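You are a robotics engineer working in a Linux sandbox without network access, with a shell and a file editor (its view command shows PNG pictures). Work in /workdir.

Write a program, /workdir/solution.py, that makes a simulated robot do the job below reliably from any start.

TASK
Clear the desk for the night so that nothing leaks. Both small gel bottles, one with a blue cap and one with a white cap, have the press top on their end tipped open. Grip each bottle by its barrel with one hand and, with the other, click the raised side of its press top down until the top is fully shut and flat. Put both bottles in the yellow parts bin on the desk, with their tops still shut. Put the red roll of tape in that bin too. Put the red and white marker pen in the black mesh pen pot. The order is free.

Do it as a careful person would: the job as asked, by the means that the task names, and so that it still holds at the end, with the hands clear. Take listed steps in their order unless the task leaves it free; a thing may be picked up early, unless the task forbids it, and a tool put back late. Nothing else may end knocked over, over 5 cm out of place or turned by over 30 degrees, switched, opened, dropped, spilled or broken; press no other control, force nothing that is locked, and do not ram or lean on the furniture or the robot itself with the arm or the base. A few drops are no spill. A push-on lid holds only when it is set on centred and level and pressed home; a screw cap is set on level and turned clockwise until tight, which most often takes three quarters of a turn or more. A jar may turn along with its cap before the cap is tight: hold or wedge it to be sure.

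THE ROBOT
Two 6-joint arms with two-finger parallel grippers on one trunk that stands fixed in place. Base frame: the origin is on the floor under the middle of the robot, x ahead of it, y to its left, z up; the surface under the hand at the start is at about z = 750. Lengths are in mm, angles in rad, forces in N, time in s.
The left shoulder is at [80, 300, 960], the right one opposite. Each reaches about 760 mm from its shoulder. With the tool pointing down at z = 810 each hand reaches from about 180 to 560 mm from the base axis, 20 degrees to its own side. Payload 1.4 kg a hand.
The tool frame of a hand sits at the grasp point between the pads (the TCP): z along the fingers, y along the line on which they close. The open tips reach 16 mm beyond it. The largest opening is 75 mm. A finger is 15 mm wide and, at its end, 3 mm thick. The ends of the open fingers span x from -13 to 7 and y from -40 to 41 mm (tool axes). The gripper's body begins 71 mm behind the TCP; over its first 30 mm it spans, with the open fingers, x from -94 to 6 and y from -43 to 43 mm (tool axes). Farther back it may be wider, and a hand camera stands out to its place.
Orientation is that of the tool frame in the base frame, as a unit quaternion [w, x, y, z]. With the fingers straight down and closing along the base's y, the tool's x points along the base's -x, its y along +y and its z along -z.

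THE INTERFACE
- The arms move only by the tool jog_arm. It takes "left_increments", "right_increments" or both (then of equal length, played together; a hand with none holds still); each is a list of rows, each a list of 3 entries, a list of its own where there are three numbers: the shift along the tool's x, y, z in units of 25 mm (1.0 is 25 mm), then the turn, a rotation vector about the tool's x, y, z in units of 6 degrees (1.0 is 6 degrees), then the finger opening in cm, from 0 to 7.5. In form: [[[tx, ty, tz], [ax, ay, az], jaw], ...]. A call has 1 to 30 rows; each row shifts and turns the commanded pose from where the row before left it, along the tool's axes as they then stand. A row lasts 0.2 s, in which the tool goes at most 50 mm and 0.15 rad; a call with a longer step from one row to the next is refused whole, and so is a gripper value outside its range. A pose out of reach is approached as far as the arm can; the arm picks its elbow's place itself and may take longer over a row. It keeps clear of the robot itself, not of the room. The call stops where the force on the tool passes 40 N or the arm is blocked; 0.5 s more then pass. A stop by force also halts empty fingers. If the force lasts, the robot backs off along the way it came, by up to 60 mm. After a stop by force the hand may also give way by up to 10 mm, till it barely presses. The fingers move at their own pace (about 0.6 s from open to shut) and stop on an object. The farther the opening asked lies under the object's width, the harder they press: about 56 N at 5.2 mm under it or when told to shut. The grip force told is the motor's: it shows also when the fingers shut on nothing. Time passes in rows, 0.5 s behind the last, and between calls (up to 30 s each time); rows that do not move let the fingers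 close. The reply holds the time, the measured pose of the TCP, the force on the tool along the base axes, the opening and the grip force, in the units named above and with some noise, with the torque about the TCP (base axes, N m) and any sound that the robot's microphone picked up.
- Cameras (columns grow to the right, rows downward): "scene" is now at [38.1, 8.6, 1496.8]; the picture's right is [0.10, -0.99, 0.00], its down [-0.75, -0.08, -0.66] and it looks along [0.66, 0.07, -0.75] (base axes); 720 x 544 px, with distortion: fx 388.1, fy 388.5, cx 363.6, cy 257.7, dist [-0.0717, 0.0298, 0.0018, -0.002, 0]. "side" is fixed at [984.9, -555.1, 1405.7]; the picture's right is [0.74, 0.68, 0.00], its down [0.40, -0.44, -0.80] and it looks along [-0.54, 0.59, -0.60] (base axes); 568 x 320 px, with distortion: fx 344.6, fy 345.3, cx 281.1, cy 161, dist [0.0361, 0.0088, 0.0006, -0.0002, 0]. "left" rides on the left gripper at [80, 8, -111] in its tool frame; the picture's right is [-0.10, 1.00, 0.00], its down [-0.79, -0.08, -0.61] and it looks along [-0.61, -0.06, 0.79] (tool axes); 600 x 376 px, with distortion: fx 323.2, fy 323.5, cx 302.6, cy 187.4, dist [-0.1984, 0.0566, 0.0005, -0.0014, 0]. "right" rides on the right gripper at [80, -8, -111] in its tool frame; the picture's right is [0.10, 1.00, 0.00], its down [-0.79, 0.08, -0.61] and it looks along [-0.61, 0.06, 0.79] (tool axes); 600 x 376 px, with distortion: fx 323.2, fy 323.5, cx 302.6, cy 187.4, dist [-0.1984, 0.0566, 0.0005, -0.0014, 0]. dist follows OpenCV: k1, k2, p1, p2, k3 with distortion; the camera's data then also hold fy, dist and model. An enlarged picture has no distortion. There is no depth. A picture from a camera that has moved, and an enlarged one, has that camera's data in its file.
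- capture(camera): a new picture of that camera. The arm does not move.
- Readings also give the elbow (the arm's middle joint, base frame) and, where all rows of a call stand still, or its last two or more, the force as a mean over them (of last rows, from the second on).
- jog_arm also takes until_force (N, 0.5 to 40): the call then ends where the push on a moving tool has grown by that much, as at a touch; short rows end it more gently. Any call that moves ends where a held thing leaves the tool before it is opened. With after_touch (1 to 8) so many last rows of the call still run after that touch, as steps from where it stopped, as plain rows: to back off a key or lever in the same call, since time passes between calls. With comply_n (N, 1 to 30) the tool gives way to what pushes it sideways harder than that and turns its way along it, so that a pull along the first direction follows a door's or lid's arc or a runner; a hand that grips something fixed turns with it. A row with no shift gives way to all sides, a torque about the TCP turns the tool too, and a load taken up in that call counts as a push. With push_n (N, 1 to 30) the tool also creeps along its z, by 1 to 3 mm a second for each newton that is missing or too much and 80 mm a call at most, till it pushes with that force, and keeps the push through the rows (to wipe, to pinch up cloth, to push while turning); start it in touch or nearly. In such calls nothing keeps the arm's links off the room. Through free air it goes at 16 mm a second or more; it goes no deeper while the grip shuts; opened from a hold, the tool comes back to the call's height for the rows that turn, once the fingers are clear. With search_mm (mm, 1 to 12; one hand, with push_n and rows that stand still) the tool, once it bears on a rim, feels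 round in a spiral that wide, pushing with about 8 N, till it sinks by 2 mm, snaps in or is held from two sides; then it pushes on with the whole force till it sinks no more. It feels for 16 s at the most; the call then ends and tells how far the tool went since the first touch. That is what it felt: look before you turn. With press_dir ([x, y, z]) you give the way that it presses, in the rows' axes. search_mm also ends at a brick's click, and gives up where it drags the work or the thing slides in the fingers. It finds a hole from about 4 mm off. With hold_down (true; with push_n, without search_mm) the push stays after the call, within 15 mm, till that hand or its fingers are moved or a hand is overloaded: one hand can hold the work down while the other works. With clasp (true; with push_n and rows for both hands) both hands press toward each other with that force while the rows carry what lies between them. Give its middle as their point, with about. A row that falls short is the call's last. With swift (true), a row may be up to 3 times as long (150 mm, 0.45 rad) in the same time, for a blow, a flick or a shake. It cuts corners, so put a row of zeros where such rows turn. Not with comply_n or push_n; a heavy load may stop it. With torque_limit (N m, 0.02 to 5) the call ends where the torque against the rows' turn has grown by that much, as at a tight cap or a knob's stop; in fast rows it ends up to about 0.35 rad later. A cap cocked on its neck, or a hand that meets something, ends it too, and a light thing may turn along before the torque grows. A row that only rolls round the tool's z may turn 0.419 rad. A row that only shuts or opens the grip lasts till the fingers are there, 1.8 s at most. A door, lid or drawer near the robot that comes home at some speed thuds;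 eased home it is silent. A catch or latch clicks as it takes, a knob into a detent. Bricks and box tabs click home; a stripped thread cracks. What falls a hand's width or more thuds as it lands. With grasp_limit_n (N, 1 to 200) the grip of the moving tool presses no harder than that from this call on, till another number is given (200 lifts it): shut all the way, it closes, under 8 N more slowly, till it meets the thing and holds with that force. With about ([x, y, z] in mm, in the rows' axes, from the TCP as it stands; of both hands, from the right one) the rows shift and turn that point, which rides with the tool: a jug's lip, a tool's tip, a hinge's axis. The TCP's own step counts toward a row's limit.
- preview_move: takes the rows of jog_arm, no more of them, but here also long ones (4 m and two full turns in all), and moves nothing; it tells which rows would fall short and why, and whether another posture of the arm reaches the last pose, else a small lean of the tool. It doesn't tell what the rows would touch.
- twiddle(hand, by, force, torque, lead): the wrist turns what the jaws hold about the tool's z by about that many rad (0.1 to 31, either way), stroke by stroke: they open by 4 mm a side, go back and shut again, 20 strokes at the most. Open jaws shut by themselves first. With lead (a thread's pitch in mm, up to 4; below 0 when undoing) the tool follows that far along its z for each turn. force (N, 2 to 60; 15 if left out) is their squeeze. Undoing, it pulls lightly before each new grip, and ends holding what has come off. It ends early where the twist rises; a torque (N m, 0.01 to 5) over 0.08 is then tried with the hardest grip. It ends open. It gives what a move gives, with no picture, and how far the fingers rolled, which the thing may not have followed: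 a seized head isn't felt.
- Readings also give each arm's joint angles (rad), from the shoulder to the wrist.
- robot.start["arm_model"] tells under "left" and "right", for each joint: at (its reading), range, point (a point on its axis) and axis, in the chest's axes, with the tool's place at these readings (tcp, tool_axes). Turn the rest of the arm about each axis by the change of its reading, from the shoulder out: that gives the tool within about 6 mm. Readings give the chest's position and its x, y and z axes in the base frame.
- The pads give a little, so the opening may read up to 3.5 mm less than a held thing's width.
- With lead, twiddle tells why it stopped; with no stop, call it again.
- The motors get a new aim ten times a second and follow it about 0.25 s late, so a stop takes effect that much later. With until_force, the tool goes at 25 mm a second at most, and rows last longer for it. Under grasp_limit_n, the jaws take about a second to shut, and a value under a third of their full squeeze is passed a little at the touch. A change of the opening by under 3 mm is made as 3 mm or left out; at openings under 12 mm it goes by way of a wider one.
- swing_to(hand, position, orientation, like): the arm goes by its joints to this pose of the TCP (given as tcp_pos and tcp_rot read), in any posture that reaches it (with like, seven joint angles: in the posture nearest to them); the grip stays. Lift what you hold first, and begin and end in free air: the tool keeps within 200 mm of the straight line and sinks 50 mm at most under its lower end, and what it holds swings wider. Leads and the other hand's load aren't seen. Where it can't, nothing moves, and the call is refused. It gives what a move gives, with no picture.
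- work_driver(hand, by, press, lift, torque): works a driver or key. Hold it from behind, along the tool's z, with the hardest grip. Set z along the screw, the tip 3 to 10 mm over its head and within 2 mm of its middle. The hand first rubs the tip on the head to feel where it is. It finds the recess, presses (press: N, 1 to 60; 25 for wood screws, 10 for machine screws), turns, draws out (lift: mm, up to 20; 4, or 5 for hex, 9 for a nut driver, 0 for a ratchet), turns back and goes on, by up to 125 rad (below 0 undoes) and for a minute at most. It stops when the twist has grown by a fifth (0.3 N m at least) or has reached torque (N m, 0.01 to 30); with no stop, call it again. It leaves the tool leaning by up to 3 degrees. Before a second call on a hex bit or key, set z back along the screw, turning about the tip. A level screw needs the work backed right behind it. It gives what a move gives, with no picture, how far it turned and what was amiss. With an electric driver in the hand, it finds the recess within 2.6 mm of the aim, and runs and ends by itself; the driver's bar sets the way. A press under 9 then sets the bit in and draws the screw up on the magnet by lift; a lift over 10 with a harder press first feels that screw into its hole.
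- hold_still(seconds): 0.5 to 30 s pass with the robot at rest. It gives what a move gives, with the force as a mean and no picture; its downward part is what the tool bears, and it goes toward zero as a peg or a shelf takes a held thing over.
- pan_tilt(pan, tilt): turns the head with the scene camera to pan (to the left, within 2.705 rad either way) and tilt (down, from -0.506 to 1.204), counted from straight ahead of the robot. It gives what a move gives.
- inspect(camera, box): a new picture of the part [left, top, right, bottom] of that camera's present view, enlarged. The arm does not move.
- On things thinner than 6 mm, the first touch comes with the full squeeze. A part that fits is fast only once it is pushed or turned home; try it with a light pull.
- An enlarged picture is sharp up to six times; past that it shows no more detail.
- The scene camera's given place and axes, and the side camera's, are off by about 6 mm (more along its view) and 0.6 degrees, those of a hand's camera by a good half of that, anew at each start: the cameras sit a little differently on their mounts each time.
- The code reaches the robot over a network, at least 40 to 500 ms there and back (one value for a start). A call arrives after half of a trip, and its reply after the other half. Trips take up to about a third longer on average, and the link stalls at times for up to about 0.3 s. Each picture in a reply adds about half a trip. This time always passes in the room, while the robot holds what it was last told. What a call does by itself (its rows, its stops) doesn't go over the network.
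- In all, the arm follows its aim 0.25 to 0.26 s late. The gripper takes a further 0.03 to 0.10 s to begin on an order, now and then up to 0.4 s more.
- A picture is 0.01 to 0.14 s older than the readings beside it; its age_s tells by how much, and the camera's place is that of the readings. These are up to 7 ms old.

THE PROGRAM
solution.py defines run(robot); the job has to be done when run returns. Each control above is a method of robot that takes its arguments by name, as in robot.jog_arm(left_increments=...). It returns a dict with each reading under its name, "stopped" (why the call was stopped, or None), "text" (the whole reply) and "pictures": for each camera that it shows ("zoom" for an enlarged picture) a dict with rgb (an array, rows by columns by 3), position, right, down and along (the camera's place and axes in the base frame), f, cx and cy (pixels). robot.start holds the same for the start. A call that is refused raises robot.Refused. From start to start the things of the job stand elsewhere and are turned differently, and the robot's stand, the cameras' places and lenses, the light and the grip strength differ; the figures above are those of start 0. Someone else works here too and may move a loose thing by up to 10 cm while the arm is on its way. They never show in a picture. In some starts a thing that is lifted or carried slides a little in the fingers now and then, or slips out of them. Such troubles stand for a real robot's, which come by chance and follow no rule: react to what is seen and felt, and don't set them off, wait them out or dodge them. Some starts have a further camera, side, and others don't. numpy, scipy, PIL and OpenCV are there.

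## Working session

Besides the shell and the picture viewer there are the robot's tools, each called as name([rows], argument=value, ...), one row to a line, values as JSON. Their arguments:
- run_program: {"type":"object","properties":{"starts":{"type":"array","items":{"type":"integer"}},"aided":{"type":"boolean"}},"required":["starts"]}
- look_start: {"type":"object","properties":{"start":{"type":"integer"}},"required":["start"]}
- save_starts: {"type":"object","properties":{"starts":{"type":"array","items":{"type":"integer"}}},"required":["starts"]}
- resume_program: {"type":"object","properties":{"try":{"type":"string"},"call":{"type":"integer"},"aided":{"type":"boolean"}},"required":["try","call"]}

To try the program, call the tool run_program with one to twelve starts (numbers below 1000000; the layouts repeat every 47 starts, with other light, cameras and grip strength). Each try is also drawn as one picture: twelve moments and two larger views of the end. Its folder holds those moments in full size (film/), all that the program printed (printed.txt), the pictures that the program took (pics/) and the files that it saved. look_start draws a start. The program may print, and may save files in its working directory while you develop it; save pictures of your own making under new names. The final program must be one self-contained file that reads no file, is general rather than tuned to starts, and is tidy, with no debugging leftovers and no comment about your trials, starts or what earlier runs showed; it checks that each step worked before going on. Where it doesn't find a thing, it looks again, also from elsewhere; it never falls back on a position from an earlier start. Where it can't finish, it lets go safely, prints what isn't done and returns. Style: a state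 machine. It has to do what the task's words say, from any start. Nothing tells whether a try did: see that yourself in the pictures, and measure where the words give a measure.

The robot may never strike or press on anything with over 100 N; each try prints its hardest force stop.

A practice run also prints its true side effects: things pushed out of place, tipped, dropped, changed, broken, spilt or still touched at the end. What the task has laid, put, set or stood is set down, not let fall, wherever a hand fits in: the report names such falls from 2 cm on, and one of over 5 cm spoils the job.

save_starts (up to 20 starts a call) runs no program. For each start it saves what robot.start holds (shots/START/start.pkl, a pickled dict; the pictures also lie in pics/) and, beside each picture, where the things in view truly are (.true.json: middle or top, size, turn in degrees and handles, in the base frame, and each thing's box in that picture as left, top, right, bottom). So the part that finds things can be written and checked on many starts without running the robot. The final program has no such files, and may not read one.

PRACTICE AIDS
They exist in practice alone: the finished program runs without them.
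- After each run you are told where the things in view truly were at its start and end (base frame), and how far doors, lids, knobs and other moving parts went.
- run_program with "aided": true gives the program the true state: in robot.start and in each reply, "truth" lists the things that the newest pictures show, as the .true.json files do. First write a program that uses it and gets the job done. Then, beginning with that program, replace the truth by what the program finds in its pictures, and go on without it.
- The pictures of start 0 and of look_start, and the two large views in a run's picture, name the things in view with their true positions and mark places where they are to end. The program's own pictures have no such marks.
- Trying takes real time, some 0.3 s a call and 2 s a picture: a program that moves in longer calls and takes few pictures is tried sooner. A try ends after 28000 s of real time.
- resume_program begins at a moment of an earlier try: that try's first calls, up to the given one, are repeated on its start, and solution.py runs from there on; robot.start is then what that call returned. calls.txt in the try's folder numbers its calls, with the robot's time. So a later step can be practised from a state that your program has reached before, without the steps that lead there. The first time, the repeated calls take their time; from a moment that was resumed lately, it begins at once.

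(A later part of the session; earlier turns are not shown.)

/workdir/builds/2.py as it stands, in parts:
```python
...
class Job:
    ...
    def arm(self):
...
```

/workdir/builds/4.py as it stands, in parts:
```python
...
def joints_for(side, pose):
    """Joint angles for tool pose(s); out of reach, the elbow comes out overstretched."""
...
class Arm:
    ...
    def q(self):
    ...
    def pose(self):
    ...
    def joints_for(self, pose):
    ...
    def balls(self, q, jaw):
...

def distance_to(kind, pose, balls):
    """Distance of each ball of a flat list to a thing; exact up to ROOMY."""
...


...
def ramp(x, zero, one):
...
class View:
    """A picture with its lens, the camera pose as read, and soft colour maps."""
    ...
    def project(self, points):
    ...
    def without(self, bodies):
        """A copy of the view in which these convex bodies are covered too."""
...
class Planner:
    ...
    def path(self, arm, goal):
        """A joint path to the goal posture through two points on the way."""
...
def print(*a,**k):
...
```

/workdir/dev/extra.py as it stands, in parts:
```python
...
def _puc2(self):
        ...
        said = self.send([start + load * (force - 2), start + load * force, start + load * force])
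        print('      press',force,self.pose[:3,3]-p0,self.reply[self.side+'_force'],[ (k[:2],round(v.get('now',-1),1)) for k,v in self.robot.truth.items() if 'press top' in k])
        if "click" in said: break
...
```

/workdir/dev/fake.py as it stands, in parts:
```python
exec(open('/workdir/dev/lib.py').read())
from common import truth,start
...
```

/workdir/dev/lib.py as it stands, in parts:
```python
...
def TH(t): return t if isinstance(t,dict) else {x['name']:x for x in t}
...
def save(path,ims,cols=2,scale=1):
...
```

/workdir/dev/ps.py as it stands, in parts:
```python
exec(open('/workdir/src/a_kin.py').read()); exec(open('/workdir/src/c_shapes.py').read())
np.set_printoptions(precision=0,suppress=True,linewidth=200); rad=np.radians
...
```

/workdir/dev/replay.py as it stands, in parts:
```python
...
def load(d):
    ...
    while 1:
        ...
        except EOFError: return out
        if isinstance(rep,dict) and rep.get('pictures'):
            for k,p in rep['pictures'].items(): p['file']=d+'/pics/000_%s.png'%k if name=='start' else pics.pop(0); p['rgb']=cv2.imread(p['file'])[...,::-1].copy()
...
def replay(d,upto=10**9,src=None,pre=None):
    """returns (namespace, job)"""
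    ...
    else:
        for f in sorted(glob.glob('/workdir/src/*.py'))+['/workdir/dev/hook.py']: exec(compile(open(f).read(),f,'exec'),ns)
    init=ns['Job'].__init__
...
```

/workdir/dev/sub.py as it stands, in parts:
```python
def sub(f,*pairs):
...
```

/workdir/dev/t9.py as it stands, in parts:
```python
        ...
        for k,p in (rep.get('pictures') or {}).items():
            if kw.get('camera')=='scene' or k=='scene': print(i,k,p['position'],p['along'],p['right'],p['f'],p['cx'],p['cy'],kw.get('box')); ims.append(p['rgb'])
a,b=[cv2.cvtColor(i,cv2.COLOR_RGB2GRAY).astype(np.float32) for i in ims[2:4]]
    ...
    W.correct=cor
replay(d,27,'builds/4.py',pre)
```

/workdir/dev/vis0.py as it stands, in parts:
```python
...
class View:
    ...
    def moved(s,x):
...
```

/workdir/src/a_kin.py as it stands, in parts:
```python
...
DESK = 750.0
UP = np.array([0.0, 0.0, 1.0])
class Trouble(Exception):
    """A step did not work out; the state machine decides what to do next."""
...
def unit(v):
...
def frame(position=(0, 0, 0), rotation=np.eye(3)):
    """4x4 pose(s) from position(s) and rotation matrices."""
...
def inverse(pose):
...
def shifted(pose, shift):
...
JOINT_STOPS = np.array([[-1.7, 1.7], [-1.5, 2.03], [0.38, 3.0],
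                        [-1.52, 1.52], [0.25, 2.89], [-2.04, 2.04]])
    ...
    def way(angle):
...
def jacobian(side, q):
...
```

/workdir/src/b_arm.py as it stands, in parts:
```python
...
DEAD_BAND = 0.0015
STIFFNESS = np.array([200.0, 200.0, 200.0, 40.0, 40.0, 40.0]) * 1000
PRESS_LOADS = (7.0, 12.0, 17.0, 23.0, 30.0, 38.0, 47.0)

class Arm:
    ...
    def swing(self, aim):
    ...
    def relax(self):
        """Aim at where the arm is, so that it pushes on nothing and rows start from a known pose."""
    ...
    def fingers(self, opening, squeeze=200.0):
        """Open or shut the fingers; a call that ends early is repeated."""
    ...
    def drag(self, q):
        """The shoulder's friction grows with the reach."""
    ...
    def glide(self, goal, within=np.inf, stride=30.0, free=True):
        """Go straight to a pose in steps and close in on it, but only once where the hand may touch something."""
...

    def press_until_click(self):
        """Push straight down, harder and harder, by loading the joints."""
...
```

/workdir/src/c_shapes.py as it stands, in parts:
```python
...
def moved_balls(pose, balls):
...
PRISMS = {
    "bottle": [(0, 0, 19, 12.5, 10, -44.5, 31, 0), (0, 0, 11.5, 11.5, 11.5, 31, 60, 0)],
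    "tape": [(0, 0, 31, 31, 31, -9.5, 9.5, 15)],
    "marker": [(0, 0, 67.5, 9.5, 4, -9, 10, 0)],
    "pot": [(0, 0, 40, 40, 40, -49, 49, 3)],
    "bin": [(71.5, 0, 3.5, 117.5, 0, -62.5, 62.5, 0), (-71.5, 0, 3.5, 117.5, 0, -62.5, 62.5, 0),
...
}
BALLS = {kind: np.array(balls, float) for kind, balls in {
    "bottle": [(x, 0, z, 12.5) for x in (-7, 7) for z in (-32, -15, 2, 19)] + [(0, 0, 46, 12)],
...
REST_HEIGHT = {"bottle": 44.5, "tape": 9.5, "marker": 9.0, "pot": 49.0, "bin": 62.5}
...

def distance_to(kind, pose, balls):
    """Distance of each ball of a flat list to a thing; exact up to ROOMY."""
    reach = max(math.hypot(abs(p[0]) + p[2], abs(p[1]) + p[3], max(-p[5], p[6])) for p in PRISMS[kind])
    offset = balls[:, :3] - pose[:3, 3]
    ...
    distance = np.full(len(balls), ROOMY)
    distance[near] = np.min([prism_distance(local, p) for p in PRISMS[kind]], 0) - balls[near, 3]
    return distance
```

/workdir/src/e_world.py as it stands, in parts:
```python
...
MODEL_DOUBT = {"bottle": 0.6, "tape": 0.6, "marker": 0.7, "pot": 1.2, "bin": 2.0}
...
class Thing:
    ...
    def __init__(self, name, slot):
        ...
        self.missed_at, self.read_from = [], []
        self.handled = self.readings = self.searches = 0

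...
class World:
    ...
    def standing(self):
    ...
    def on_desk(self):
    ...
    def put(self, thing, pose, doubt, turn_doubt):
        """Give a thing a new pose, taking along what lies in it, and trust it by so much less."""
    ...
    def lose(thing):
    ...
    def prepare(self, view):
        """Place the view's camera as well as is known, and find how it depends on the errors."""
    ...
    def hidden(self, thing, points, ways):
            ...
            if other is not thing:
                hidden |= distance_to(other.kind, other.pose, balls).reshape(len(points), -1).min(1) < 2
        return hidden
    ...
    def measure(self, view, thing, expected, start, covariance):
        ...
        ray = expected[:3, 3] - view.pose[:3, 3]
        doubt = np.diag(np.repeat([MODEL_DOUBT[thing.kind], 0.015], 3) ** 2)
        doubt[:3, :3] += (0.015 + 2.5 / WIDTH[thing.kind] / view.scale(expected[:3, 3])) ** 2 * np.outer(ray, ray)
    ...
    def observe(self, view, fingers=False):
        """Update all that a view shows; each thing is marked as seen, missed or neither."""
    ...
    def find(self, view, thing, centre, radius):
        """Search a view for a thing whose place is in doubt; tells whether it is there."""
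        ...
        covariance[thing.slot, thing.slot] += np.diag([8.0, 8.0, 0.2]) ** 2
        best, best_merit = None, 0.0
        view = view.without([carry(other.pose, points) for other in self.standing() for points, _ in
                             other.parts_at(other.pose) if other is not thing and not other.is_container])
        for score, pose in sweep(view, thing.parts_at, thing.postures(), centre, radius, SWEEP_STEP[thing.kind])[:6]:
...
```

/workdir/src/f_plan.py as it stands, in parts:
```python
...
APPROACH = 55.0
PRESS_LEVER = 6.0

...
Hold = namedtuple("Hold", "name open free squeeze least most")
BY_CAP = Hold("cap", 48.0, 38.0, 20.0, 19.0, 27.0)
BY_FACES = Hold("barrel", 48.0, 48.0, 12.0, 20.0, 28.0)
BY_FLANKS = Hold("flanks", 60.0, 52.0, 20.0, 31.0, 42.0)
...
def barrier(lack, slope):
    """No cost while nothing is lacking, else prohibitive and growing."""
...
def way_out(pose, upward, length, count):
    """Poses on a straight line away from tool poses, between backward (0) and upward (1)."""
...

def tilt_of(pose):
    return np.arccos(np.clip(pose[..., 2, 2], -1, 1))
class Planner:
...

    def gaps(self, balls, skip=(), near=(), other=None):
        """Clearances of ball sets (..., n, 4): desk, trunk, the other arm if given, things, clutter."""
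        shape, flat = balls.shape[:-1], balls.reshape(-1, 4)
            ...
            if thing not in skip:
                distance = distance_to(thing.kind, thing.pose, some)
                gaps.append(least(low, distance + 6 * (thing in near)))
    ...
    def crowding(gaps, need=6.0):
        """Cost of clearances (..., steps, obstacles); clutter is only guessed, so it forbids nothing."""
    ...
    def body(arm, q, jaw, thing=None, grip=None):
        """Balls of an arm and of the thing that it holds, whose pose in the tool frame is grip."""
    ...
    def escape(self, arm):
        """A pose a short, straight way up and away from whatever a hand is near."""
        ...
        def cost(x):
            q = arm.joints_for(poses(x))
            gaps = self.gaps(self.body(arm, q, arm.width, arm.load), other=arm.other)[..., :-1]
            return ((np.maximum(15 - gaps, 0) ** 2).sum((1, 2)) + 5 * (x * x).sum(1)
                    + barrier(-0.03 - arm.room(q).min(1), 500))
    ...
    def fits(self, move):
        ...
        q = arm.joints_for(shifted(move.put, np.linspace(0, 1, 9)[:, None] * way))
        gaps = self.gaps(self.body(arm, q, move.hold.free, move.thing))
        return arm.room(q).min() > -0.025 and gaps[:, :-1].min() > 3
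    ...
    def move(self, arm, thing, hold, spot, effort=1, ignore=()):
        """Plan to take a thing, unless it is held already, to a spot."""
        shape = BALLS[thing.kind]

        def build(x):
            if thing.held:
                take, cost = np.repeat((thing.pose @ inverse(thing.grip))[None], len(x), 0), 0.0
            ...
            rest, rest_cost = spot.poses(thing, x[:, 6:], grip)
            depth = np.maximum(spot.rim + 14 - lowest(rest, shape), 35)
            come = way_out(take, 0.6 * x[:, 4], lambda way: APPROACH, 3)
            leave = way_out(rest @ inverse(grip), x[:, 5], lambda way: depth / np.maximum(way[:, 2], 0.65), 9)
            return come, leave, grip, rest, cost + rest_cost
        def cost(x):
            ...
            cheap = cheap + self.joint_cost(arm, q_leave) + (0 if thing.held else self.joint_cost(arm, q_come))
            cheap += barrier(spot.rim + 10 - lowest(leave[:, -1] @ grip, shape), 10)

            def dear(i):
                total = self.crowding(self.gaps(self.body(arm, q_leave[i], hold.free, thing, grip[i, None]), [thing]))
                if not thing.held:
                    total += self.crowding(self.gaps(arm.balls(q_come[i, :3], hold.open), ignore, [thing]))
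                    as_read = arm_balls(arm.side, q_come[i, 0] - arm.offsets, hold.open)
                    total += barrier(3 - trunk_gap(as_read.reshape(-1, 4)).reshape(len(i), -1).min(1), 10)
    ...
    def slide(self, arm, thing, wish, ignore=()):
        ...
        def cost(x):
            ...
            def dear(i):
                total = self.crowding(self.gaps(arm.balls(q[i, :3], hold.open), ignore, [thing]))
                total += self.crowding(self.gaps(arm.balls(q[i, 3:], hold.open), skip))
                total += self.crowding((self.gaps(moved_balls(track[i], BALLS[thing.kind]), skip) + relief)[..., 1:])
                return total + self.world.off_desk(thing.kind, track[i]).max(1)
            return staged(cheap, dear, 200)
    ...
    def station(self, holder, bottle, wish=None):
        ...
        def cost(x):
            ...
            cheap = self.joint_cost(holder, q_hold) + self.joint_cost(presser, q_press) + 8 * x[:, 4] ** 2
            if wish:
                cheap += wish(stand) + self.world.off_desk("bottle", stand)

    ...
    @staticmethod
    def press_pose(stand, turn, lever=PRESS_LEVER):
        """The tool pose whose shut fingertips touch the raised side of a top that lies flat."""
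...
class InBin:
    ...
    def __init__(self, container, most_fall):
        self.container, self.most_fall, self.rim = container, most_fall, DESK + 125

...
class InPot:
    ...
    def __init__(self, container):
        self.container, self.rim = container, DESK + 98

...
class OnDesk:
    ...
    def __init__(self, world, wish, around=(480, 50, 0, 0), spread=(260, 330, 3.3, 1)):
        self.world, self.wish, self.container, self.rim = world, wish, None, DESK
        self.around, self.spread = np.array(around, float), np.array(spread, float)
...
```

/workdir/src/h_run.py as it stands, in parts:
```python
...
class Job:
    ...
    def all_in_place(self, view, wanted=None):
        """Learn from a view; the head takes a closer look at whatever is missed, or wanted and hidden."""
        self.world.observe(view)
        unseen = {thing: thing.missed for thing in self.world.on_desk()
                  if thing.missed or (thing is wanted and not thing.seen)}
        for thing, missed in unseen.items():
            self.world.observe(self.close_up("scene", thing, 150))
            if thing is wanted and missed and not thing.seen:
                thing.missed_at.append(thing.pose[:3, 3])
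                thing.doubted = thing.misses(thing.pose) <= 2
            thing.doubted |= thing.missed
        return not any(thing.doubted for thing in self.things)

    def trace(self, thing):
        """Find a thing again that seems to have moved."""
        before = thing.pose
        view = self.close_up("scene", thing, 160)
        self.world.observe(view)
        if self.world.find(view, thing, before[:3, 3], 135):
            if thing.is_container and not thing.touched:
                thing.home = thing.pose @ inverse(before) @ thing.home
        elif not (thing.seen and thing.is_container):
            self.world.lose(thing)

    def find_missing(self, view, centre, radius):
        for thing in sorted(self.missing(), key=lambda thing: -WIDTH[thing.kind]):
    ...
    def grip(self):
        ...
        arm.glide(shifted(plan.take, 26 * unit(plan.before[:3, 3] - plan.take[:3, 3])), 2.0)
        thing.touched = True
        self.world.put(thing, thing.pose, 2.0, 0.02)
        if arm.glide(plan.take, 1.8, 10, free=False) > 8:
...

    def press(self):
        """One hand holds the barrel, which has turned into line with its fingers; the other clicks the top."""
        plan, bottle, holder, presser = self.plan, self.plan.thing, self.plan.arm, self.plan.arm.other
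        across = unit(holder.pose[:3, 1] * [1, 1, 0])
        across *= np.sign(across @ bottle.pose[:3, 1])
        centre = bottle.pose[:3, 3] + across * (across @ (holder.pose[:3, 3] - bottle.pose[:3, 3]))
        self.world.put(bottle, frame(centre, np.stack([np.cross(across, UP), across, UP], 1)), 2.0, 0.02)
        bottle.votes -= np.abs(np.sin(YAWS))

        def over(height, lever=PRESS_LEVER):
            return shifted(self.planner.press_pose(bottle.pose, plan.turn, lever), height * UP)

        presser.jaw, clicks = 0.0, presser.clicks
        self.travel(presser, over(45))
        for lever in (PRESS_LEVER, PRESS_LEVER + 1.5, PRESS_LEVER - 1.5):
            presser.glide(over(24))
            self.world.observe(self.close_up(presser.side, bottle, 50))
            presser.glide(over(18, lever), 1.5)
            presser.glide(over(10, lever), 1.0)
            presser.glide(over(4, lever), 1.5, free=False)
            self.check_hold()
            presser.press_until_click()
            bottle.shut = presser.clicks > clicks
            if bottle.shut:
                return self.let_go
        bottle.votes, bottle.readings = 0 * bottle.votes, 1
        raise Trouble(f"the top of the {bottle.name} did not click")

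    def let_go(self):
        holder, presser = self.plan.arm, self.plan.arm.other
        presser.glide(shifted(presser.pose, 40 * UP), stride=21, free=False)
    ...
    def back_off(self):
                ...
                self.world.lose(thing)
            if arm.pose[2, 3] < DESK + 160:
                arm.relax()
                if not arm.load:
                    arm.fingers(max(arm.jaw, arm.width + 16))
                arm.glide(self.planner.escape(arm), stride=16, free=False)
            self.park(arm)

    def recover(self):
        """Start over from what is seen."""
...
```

View /workdir/view/m.png

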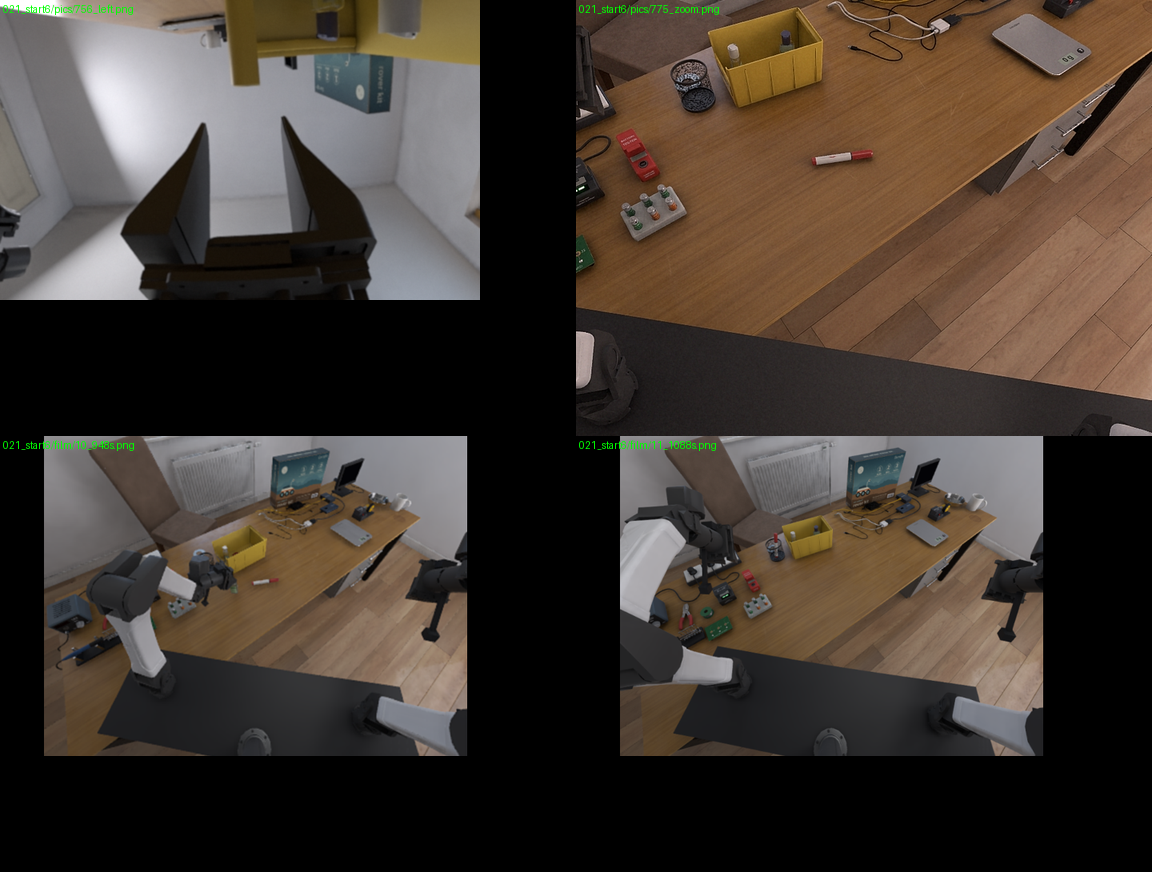

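```bash
cd /workdir && cat > dev/t10.py <<'E'
import sys; sys.path.insert(0,'/workdir/dev')
from replay import *
def pre(ns):
    ns['print']=lambda *a,**k:None
    J=ns['Job']; s=J.slide
    def slide(self):
        if self.robot.n>700:
            p=self.plan; arm=p.arm; pot=self.world.things['pot']
            np.set_printoptions(precision=1,suppress=True,linewidth=200)
            print('pot',pot.pose[:3,3],'off',np.degrees(arm.offsets))
            for h in p.hand:
                b=arm.balls(arm.joints_for(h),44); d=ns['distance_to']('pot',pot.pose,b)
                print(h[:3,3],h[:3,2]*100,'cam',b[-13],d.min(),d.argmin(),len(b))
            print('now',arm.pose[:3,3],arm.pose[:3,2]*100,arm.balls(arm.q,44)[-13])
            o=arm.note
            def note(r):
                o(r); b=arm.balls(arm.q,44); print(self.robot.n,arm.pose[:3,3],arm.pose[:3,2]*100,b[-13])
            arm.note=note
        return s(self)
    slide.__name__='slide'; J.slide=slide
replay('runs/021_start6',716,'builds/4.py',pre)
E
time OMP_NUM_THREADS=1 python3 dev/t10.py
```

```text
pot [599. 345. 799.] off [ 1.1  0.8 -0.2  2.6  1.3  0.5]
[617.8 192.7 866. ] [ 67.8 -68.5 -26.7] cam [528.7 294.2 814.2  20. ] 26.712593783346577 98 111
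[611.  174.8 866. ] [ 74.5 -61.1 -26.7] cam [511.9 266.5 814.2  20. ] 30.0 0 111
[613.3 170.1 866. ] [ 77.2 -57.6 -26.7] cam [510.  257.1 814.2  20. ] 30.0 0 111
[624.  178.5 866. ] [ 76.6 -58.4 -26.7] cam [521.7 266.6 814.2  20. ] 30.0 0 111
[643.3 200.1 866. ] [ 72.4 -63.5 -26.7] cam [547.3 295.  814.2  20. ] 11.899972895531562 98 111
[672.3 234.9 866. ] [ 63.9 -72.1 -26.7] cam [588.9 341.1 814.2  20. ] 6.246011490332165 98 111
[713.1 282.8 866. ] [ 49.7 -82.5 -26.7] cam [650.4 402.4 814.2  20. ] 17.14056348266483 98 111
now [619.2 191.4 867.8] [ 68.  -68.4 -26.4] [530.7 293.2 815.6  20. ]
712 [712.7 280.3 871. ] [ 49.5 -82.9 -25.9] [652.3 400.6 818.2  20. ]
713 [712.9 280.2 867.3] [ 49.  -83.1 -26.3] [651.8 400.3 815.   20. ]
714 [713.6 280.3 866.8] [ 49.1 -83.1 -26.3] [652.6 400.5 814.3  20. ]
715 [714.4 279.3 867.5] [ 49.2 -83.  -26.1] [653.7 399.5 814.9  20. ]
716 [712.8 279.  865.5] [ 48.9 -83.1 -26.5] [651.5 399.1 813.3  20. ]
end at 717
real	4m4.487s
user	3m5.773s
sys	0m45.329s
```

```bash
cd /workdir
cat > dev/t11.py <<'E'
# crops of caps in all recorded pictures, with the truth of the top
import sys; sys.path.insert(0,'/workdir/dev')
from replay import *
exec(open('/workdir/dev/lib.py').read())
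out=[]
for d in sys.argv[1:]:
    L=load(d); last={}
    for i,(n,kw,rep) in enumerate(L):
        if not isinstance(rep,dict): continue
        last.update(TH(rep.get('truth') or []))
        if n not in('inspect','capture'): continue
        p=list(rep['pictures'].values())[0]; cam=kw['camera']
        for c in('blue','white'):
            t=TH(rep.get('truth') or []).get(c+' press top')
            if not t: continue
            z=(np.array(t['centre'])-p['position'])@np.array(p['along'])
            if z<40: continue
            sc=p['f']/z
            if sc<(2.2 if cam!='scene' else 2.2): continue
            v=View(p,cam); u=v.project(np.array(t['centre'],float))
            if not ((u>0)&(u<v.size)).all(): continue
            M=np.array([[1,0,-u[0]],[0,1,-u[1]]])*(3.0/sc); M[:,2]+=100
            im=cv2.warpAffine(p['rgb'],M,(200,200),flags=cv2.INTER_CUBIC); cv2.putText(im,'%s %d %s %.0f s%.1f'%(d[-3:],i,cam[0],t['now'],sc),(2,12),0,.45,(0,255,0)); out.append((cam,im))
print(len(out))
save('/workdir/view/m.png',[i for c,i in out if c!='scene'][:48],8)
save('/workdir/view/m2.png',[i for c,i in out if c=='scene'][:48],8)
E
OMP_NUM_THREADS=1 python3 dev/t11.py runs/021_start4 runs/018_start1 runs/018_start12 runs/018_start2 runs/020_start1 runs/021_start6
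```

```text
Traceback (most recent call last):
  File "/workdir/dev/t11.py", line 7, in <module>
    L=load(d); last={}
  File "/workdir/dev/replay.py", line 4, in load
    f=open(glob.glob(d+'/**/rec.pkl',recursive=True)[0],'rb'); out=[]; pics=sorted(glob.glob(d+'/pics/*.png'),key=lambda p:int(os.path.basename(p).split('_')[0])); pics=[p for p in pics if '/000_' not in p]
           ~~~~~~~~~~~~~~~~~~~~~~~~~~~~~~~~~~~~~~~~~^^^
IndexError: list index out of range
```

View /workdir/view/m.png

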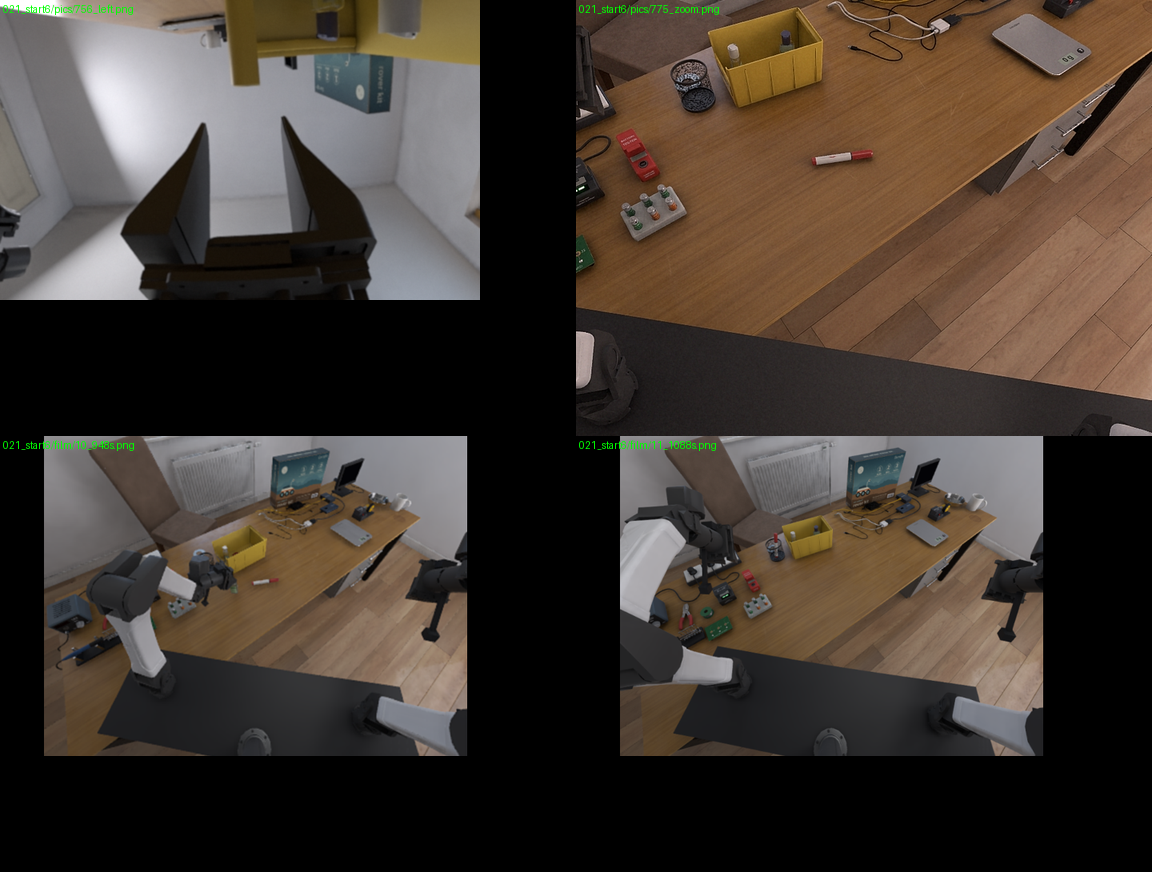

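View /workdir/view/m2.png

```text
The path /workdir/view/m2.png does not exist. Please provide a valid path.
```

```bash
cd /workdir && ls runs/*/rec.pkl; OMP_NUM_THREADS=1 python3 dev/t11.py $(ls runs/*/rec.pkl | xargs -n1 dirname | sort -r)
```

```text
runs/018_start1/rec.pkl
runs/018_start12/rec.pkl
runs/018_start2/rec.pkl
runs/021_start4/rec.pkl
runs/021_start6/rec.pkl
runs/021_start7/rec.pkl
56
```

View /workdir/view/m.png

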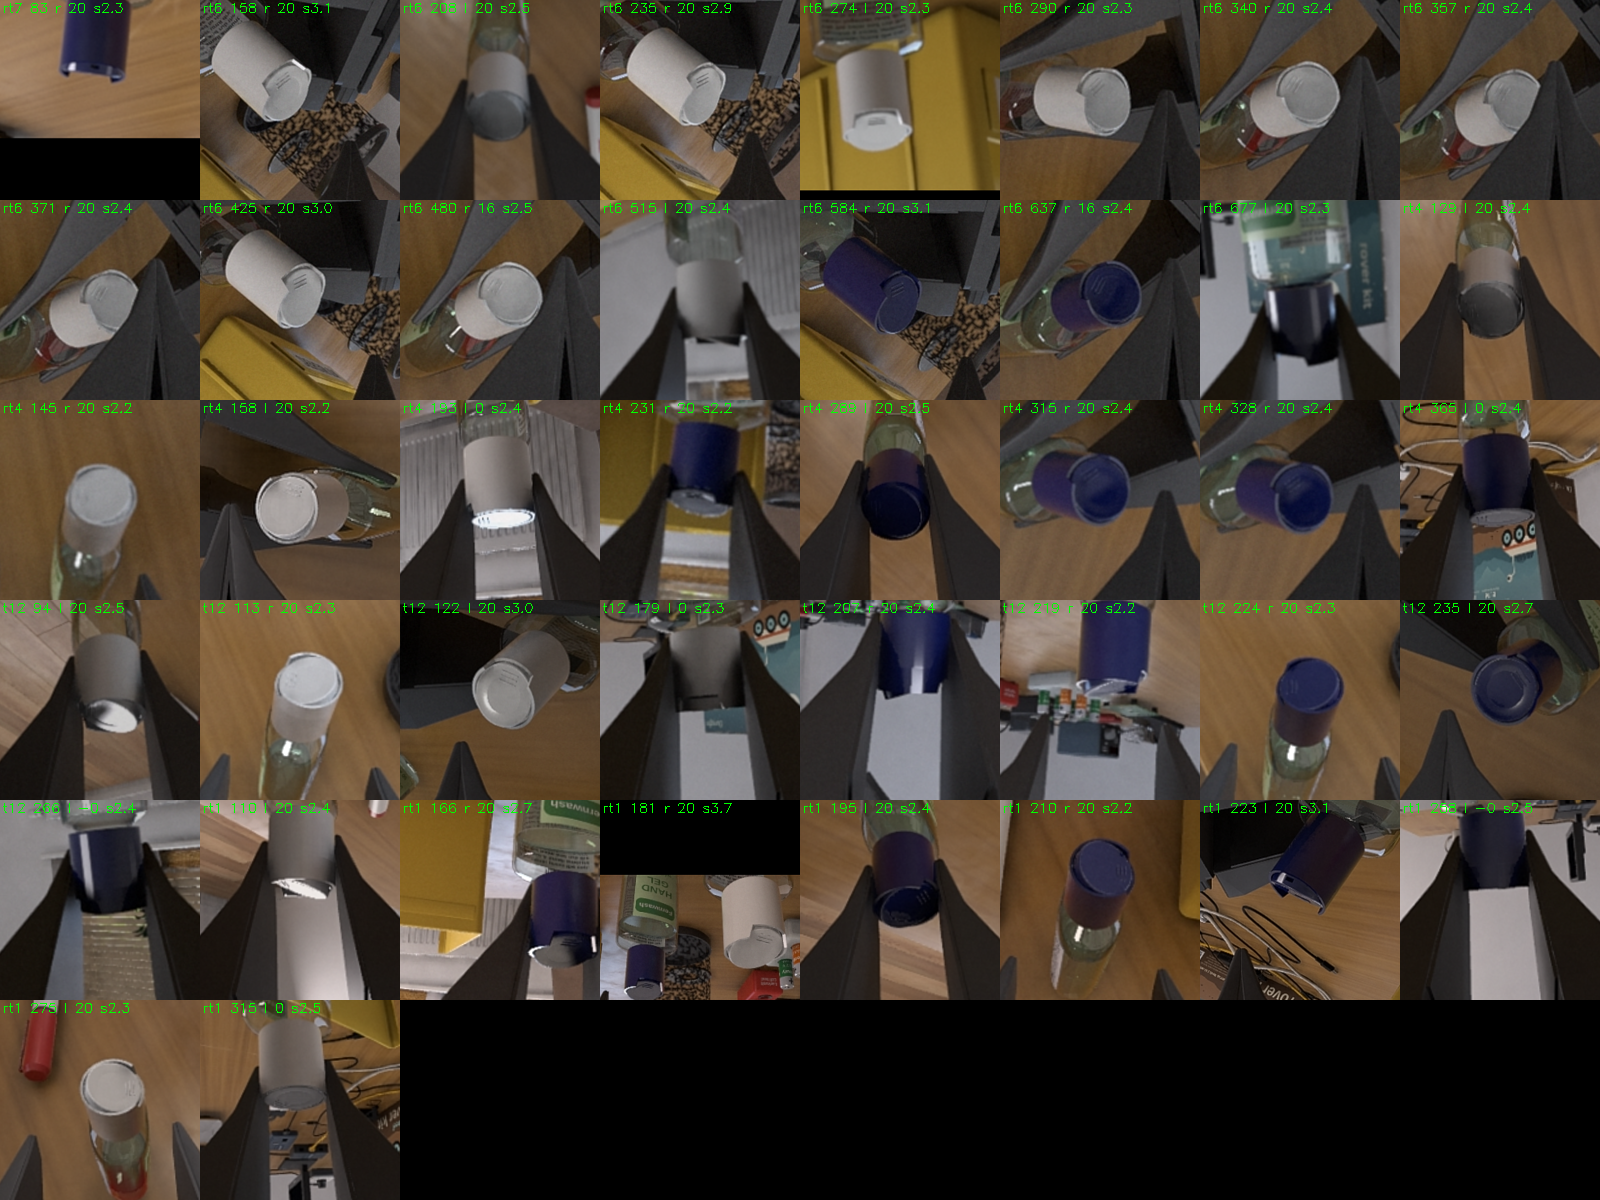

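```bash
cd /workdir && cp -r src dev/src_v4 && python3 - <<'E'
import sys; sys.path.insert(0,'dev')
from sub import sub
# stale view
sub('e_world.py',
'''        best, best_merit = None, 0.0
        view = view.without(''','''        best, best_merit = None, 0.0
        self.prepare(view)
        view = view.without(''',
"hidden |= distance_to(other.kind, other.pose, balls).reshape(len(points), -1).min(1) < 2",
"hidden |= distance_to(PRISMS[other.kind], other.pose, balls).reshape(len(points), -1).min(1) < 2",
"doubt = np.diag(np.repeat([MODEL_DOUBT[thing.kind], 0.015], 3) ** 2)","doubt = np.diag(np.repeat([MODEL_DOUBT[thing.kind], 0.025], 3) ** 2)")
sub('c_shapes.py',
'''BALLS = {kind''','''SOLIDS = {**PRISMS, "pot": [(0, 0, 40, 40, 40, -49, 49, 0)], "bin": [(0, 0, 75, 117.5, 0, -62.5, 62.5, 0)]}
BALLS = {kind''',
'def distance_to(kind, pose, balls):','def distance_to(prisms, pose, balls):',
'max(-p[5], p[6])) for p in PRISMS[kind])','max(-p[5], p[6])) for p in prisms)',
'for p in PRISMS[kind]], 0) - balls[near, 3]','for p in prisms], 0) - balls[near, 3]')
sub('f_plan.py',
'''    def gaps(self, balls, skip=(), near=(), other=None):
        """Clearances of ball sets (..., n, 4): desk, trunk, the other arm if given, things, clutter."""''',
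'''    def gaps(self, balls, skip=(), near=(), other=None, hollow=()):
        """Clearances of ball sets (..., n, 4): desk, trunk, the other arm if given, things, clutter.

        Things that are near by intent need less room; containers count as solid unless they are named as hollow.
        """''',
'distance = distance_to(thing.kind, thing.pose, some)','distance = distance_to((PRISMS if thing in hollow else SOLIDS)[thing.kind], thing.pose, some)',
'''            gaps = self.gaps(self.body(arm, q, arm.width, arm.load), other=arm.other)[..., :-1]
            return ((np.maximum(15 - gaps, 0) ** 2)''','''            gaps = self.gaps(self.body(arm, q, arm.width, arm.load), other=arm.other, hollow=self.world.standing())
            return ((np.maximum(15 - gaps[..., :-1], 0) ** 2)''',
'''        gaps = self.gaps(self.body(arm, q, move.hold.free, move.thing))''','''        gaps = self.gaps(self.body(arm, q, move.hold.free, move.thing), hollow=[move.spot.container])''',
'''            come = way_out(take, 0.6 * x[:, 4], lambda way: APPROACH, 3)
''','''            come = way_out(take, 0.6 * x[:, 4], lambda way: reach / np.maximum(way[:, 2], 0.65 if thing.inside else 1), 4)
''',
'''        shape = BALLS[thing.kind]

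        def build(x):''','''        shape = BALLS[thing.kind]
        reach = rim_of(thing.inside) + 25 - thing.pose[2, 3] if thing.inside else APPROACH

        def build(x):''',
('''                total = self.crowding(self.gaps(self.body(arm, q_leave[i]''','''                    as_read = '''),
'''                leaving = self.body(arm, q_leave[i], hold.free, thing, grip[i, None])
                total = self.crowding(self.gaps(leaving, [thing], hollow=[spot.container]))
                total += barrier(4 - self.gaps(leaving[:, -1], [thing])[:, :-1].min(1), 10)
                if not thing.held:
                    total += self.crowding(self.gaps(arm.balls(q_come[i, :4], hold.open), ignore, [thing], None, [thing.inside]))
''',
'''def tilt_of(pose):''','''def rim_of(container):
    return DESK + 2 * REST_HEIGHT[container.kind] if container else DESK


def refined(q):
    """Sequences of postures (..., steps, 6) with a further posture in each gap."""
    twice = np.repeat(q, 2, -2)
    return (twice[..., 1:, :] + twice[..., :-1, :]) / 2


def tilt_of(pose):''',
'depth = np.maximum(spot.rim + 14','depth = np.maximum(rim_of(spot.container) + 14',
'barrier(spot.rim + 10','barrier(rim_of(spot.container) + 10',
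'self.container, self.most_fall, self.rim = container, most_fall, DESK + 125','self.container, self.most_fall = container, most_fall',
'self.container, self.rim = container, DESK + 98','self.container = container',
'self.world, self.wish, self.container, self.rim = world, wish, None, DESK','self.world, self.wish, self.container = world, wish, None',
'''total = self.crowding(self.gaps(arm.balls(q[i, :3], hold.open), ignore, [thing]))
                total += self.crowding(self.gaps(arm.balls(q[i, 3:], hold.open), skip))
                total += self.crowding((self.gaps(moved_balls(track[i], BALLS[thing.kind]), skip) + relief)[..., 1:])
''','''total = self.crowding(self.gaps(arm.balls(q[i, :3], hold.open), ignore, [thing], hollow=[thing]))
                total += self.crowding(self.gaps(arm.balls(refined(q[i, 3:]), hold.open), skip))
                walls = refined(moved_balls(track[i], BALLS[thing.kind]).swapaxes(1, 2)).swapaxes(1, 2)
                total += self.crowding((self.gaps(walls, skip) + relief)[..., 1:])
''',
'''BY_FACES = Hold("barrel", 48.0, 48.0, 12.0, 20.0, 28.0)''','''BY_FACES = Hold("barrel", 50.0, 50.0, 12.0, 20.0, 31.0)''')
E
cat dev/dry.py dev/fake.py
```

```text
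# strategy dry run: plans are taken as done
exec(open('/workdir/dev/fake.py').read())
for n in map(int,sys.argv[1:]):
    w,P=setup(n); S=Strategy(w,P); t0=time.time(); log=[]; dead=0
    while S.left_to_do() and len(log)<25:
        p=S.next_plan()
        if not p:
            log.append('DEAD'); dead+=1; S.most_fall=min(S.most_fall+12,38)
            if dead>2: break
            continue
        t=p.thing; tag=t.name[:2]+p.arm.side[0].upper()
        if isinstance(p,Station): t.shut=True; log.append('%s!%.0f'%(tag,p.cost))
        elif isinstance(p,Slide): t.handled+=1; log.append('%s~%.0f(%.0f)'%(tag,p.cost,displacement(t.home,p.track[-1])[0])); w.put(t,p.track[-1],1,.1)
        else: t.handled+=1; w.set_down(t,p.rest,p.spot.container); log.append('%s%s%.0f'%(tag,('>' if t.inside else '.')+'a'*(p.hold is ACROSS),p.cost))
    print(n,' '.join(log),S.left_to_do() or '','%.0fs'%(time.time()-t0),flush=True)
exec(open('/workdir/dev/lib.py').read())
from common import truth,start
class R: pass
PARKQ={s:joints_for(s,frame([380,400*SIDE[s],1060],pointing(rad(15)*SIDE[s],rad(35)))) for s in SIDE}
def true_pose(t,kind): return frame(t['centre'][:2]+[DESK+REST_HEIGHT[kind]],spin('z',rad(t['yaw'])))
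def setup(n):
    r=R(); r.start=start(n); w=World(r); tr=truth(n)
    for k,t in w.things.items(): t.pose=true_pose(tr[TRUE[k]],t.kind); t.home=t.pose
    w.settle(w.view(r.start['pictures']['scene'],'scene'))
    for s,a in w.arms.items(): a.read=PARKQ[s]
    return w,Planner(w)
def reachable(side):
    def wish(pose):
        d=shoulder(side)[:2]-pose[:,:2,3]; D=np.linalg.norm(d,axis=1); psi=np.arccos(np.clip((-pose[:,:2,1]*d).sum(1)/D,-1,1))
        return 1.5*np.maximum(D-np.interp(psi,[.5,1.05,1.5],[660,620,585]),0)
    return wish
```

```bash
cd /workdir && python3 - <<'E'
import sys; sys.path.insert(0,'dev')
from sub import sub
sub('b_arm.py',
'PRESS_LOADS = (7.0, 12.0, 17.0, 23.0, 30.0, 38.0, 47.0)','PRESS_STEP, MOST_PRESS_LOAD = 2.5, 22.0',
('    def press_until_click(self):',None),
'''    def press(self, goal, way):
        """Lower the tool onto a pose and push on, harder and harder, until something clicks.

        The height by which the tool stays behind becomes a load on the joints that pushes along way, so it doesn't skid.
        """
        clicks, level, aside, load = self.clicks, self.pose[2, 3], np.zeros(2), 0.0
        while self.clicks == clicks and load < MOST_PRESS_LOAD and self.pose[2, 3] > goal[2, 3] - 9:
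            here = self.pose[:3, 3]
            level = min(level, here[2]) - PRESS_STEP - max(here[2] - level, 0) / 4
            aside = np.clip(aside + 0.3 * (goal[:2, 3] - here[:2]), -4, 4)
            q = self.joints_for(frame([*(goal[:2, 3] + aside), here[2] - PRESS_STEP], goal[:3, :3]))
            slopes = jacobian(self.side, q)[:3]
            push = slopes.T @ way / STIFFNESS
            load = (level + PRESS_STEP - here[2]) / (slopes @ push)[2]
            trail = np.where(q > self.q, *self.trail) * self.drag(q) * np.tanh(np.abs(q - self.q) / DEAD_BAND)
            if self.swing(np.clip(q - self.offsets + trail + load * push, *JOINT_STOPS.T)):
                break
        self.relax()
''')
sub('f_plan.py',
'PRESS_LEVER = 6.0','PRESS_LEVERS = (6.5, 8.5, 4.5)',
'def press_pose(stand, turn, lever=PRESS_LEVER):','def press_pose(stand, turn, lever=PRESS_LEVERS[0]):',
'''            if wish:
                cheap += wish(stand)''','''            sight = unit((press @ presser.mount)[:, :3, 3] - stand[:, :3, 3] - 35 * UP)
            edge = press[:, :3, 0]
            cheap += 30 * (sight * stand[:, :3, 1]).sum(1) ** 2
            cheap += 25 * ramp(np.abs(edge[:, 2]), 0.25, 0.1) * np.abs((edge * stand[:, :3, 1]).sum(1))
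            if wish:
                cheap += wish(stand)''')
sub('h_run.py',
('    def press(self):','    def let_go(self):'),
'''    def press(self):
        """One hand holds the barrel; the other clicks the top. A click only counts while the raised side is pressed."""
        plan, bottle, holder, presser = self.plan, self.plan.thing, self.plan.arm, self.plan.arm.other
        across = unit(holder.pose[:3, 1] * [1, 1, 0])
        centred = shifted(bottle.pose, across * (across @ (holder.pose[:3, 3] - bottle.pose[:3, 3])))
        self.world.put(bottle, centred, 2.0, 0.02)
        raised = bottle.pose[:3, 1]

        def over(height, lever=PRESS_LEVERS[0]):
            stand = frame(bottle.pose[:3, 3], centred[:3, :3])
            return shifted(self.planner.press_pose(stand, plan.turn, lever), height * UP)

        presser.jaw, first_clicks = 0.0, presser.clicks
        self.travel(presser, over(45))
        for lever in PRESS_LEVERS:
            presser.glide(over(26))
            self.world.observe(self.close_up(presser.side, bottle, 50))
            presser.glide(over(17, lever), 2.5)
            self.check_hold()
            clicks = presser.clicks
            presser.press(over(0, lever), unit(0.2 * raised - UP))
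            if presser.clicks > clicks and (presser.pose - over(0, 0))[:3, 3] @ raised > 2.5:
                break
        bottle.shut = presser.clicks > first_clicks
        if not bottle.shut:
            bottle.votes, bottle.readings = 0 * bottle.votes, 1
            raise Trouble(f"the top of the {bottle.name} did not click")
        return self.let_go

''',
('''        self.world.observe(view)
        unseen = {thing''','    def find_missing'),
'''        self.world.observe(view)
        unseen = {thing: thing.missed for thing in self.world.on_desk()
                  if thing.false_alarms < 2 and (thing.missed or (thing is wanted and not thing.seen))}
        for thing, missed in unseen.items():
            self.world.observe(self.close_up("scene", thing, 150))
            thing.doubted |= thing.missed or (thing is wanted and missed and not thing.seen)
        return not any(thing.doubted for thing in self.things)

    def trace(self, thing):
        """Find a thing again that seems to have moved."""
        before = thing.pose
        view = self.close_up("scene", thing, 160)
        self.world.observe(view)
        if self.world.find(view, thing, before[:3, 3], 135):
            if thing.is_container and not thing.touched:
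                thing.home = thing.pose @ inverse(before) @ thing.home
        elif not thing.seen:
            self.world.lose(thing)
        if thing.pose is not None:
            thing.false_alarms = (thing.false_alarms + 1) * (displacement(before, thing.pose)[0] < 8)

''',
'''        thing.touched = True
        self.world.put(thing, thing.pose, 2.0, 0.02)''','''        thing.touched, thing.false_alarms = True, 0
        self.world.put(thing, thing.pose, 2.0, 0.02)''',
'''                pose = arm.pose[2, 3] < DESK''' if 0 else '''            if arm.pose[2, 3] < DESK + 160:
                arm.relax()
                if not arm.load:
                    arm.fingers(max(arm.jaw, arm.width + 16))
                arm.glide(self.planner.escape(arm), stride=16, free=False)
''','''            if arm.pose[2, 3] < DESK + 160:
                arm.relax()
                if not arm.load:
                    arm.fingers(max(arm.jaw, arm.width + 16))
            for _ in range(3):
                if arm.balls(arm.q, arm.width)[:, 2].min() < DESK + 135:
                    arm.glide(self.planner.escape(arm), stride=16, free=False)
''')
sub('e_world.py','self.handled = self.readings = self.searches = 0','self.handled = self.readings = self.searches = self.false_alarms = 0')
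E
./mk.sh; (OMP_NUM_THREADS=1 python3 dev/dry.py 9 45 6 41 33 21 43 > dev/dry2.txt 2>&1 &)
```

```text
built builds/5.py
```

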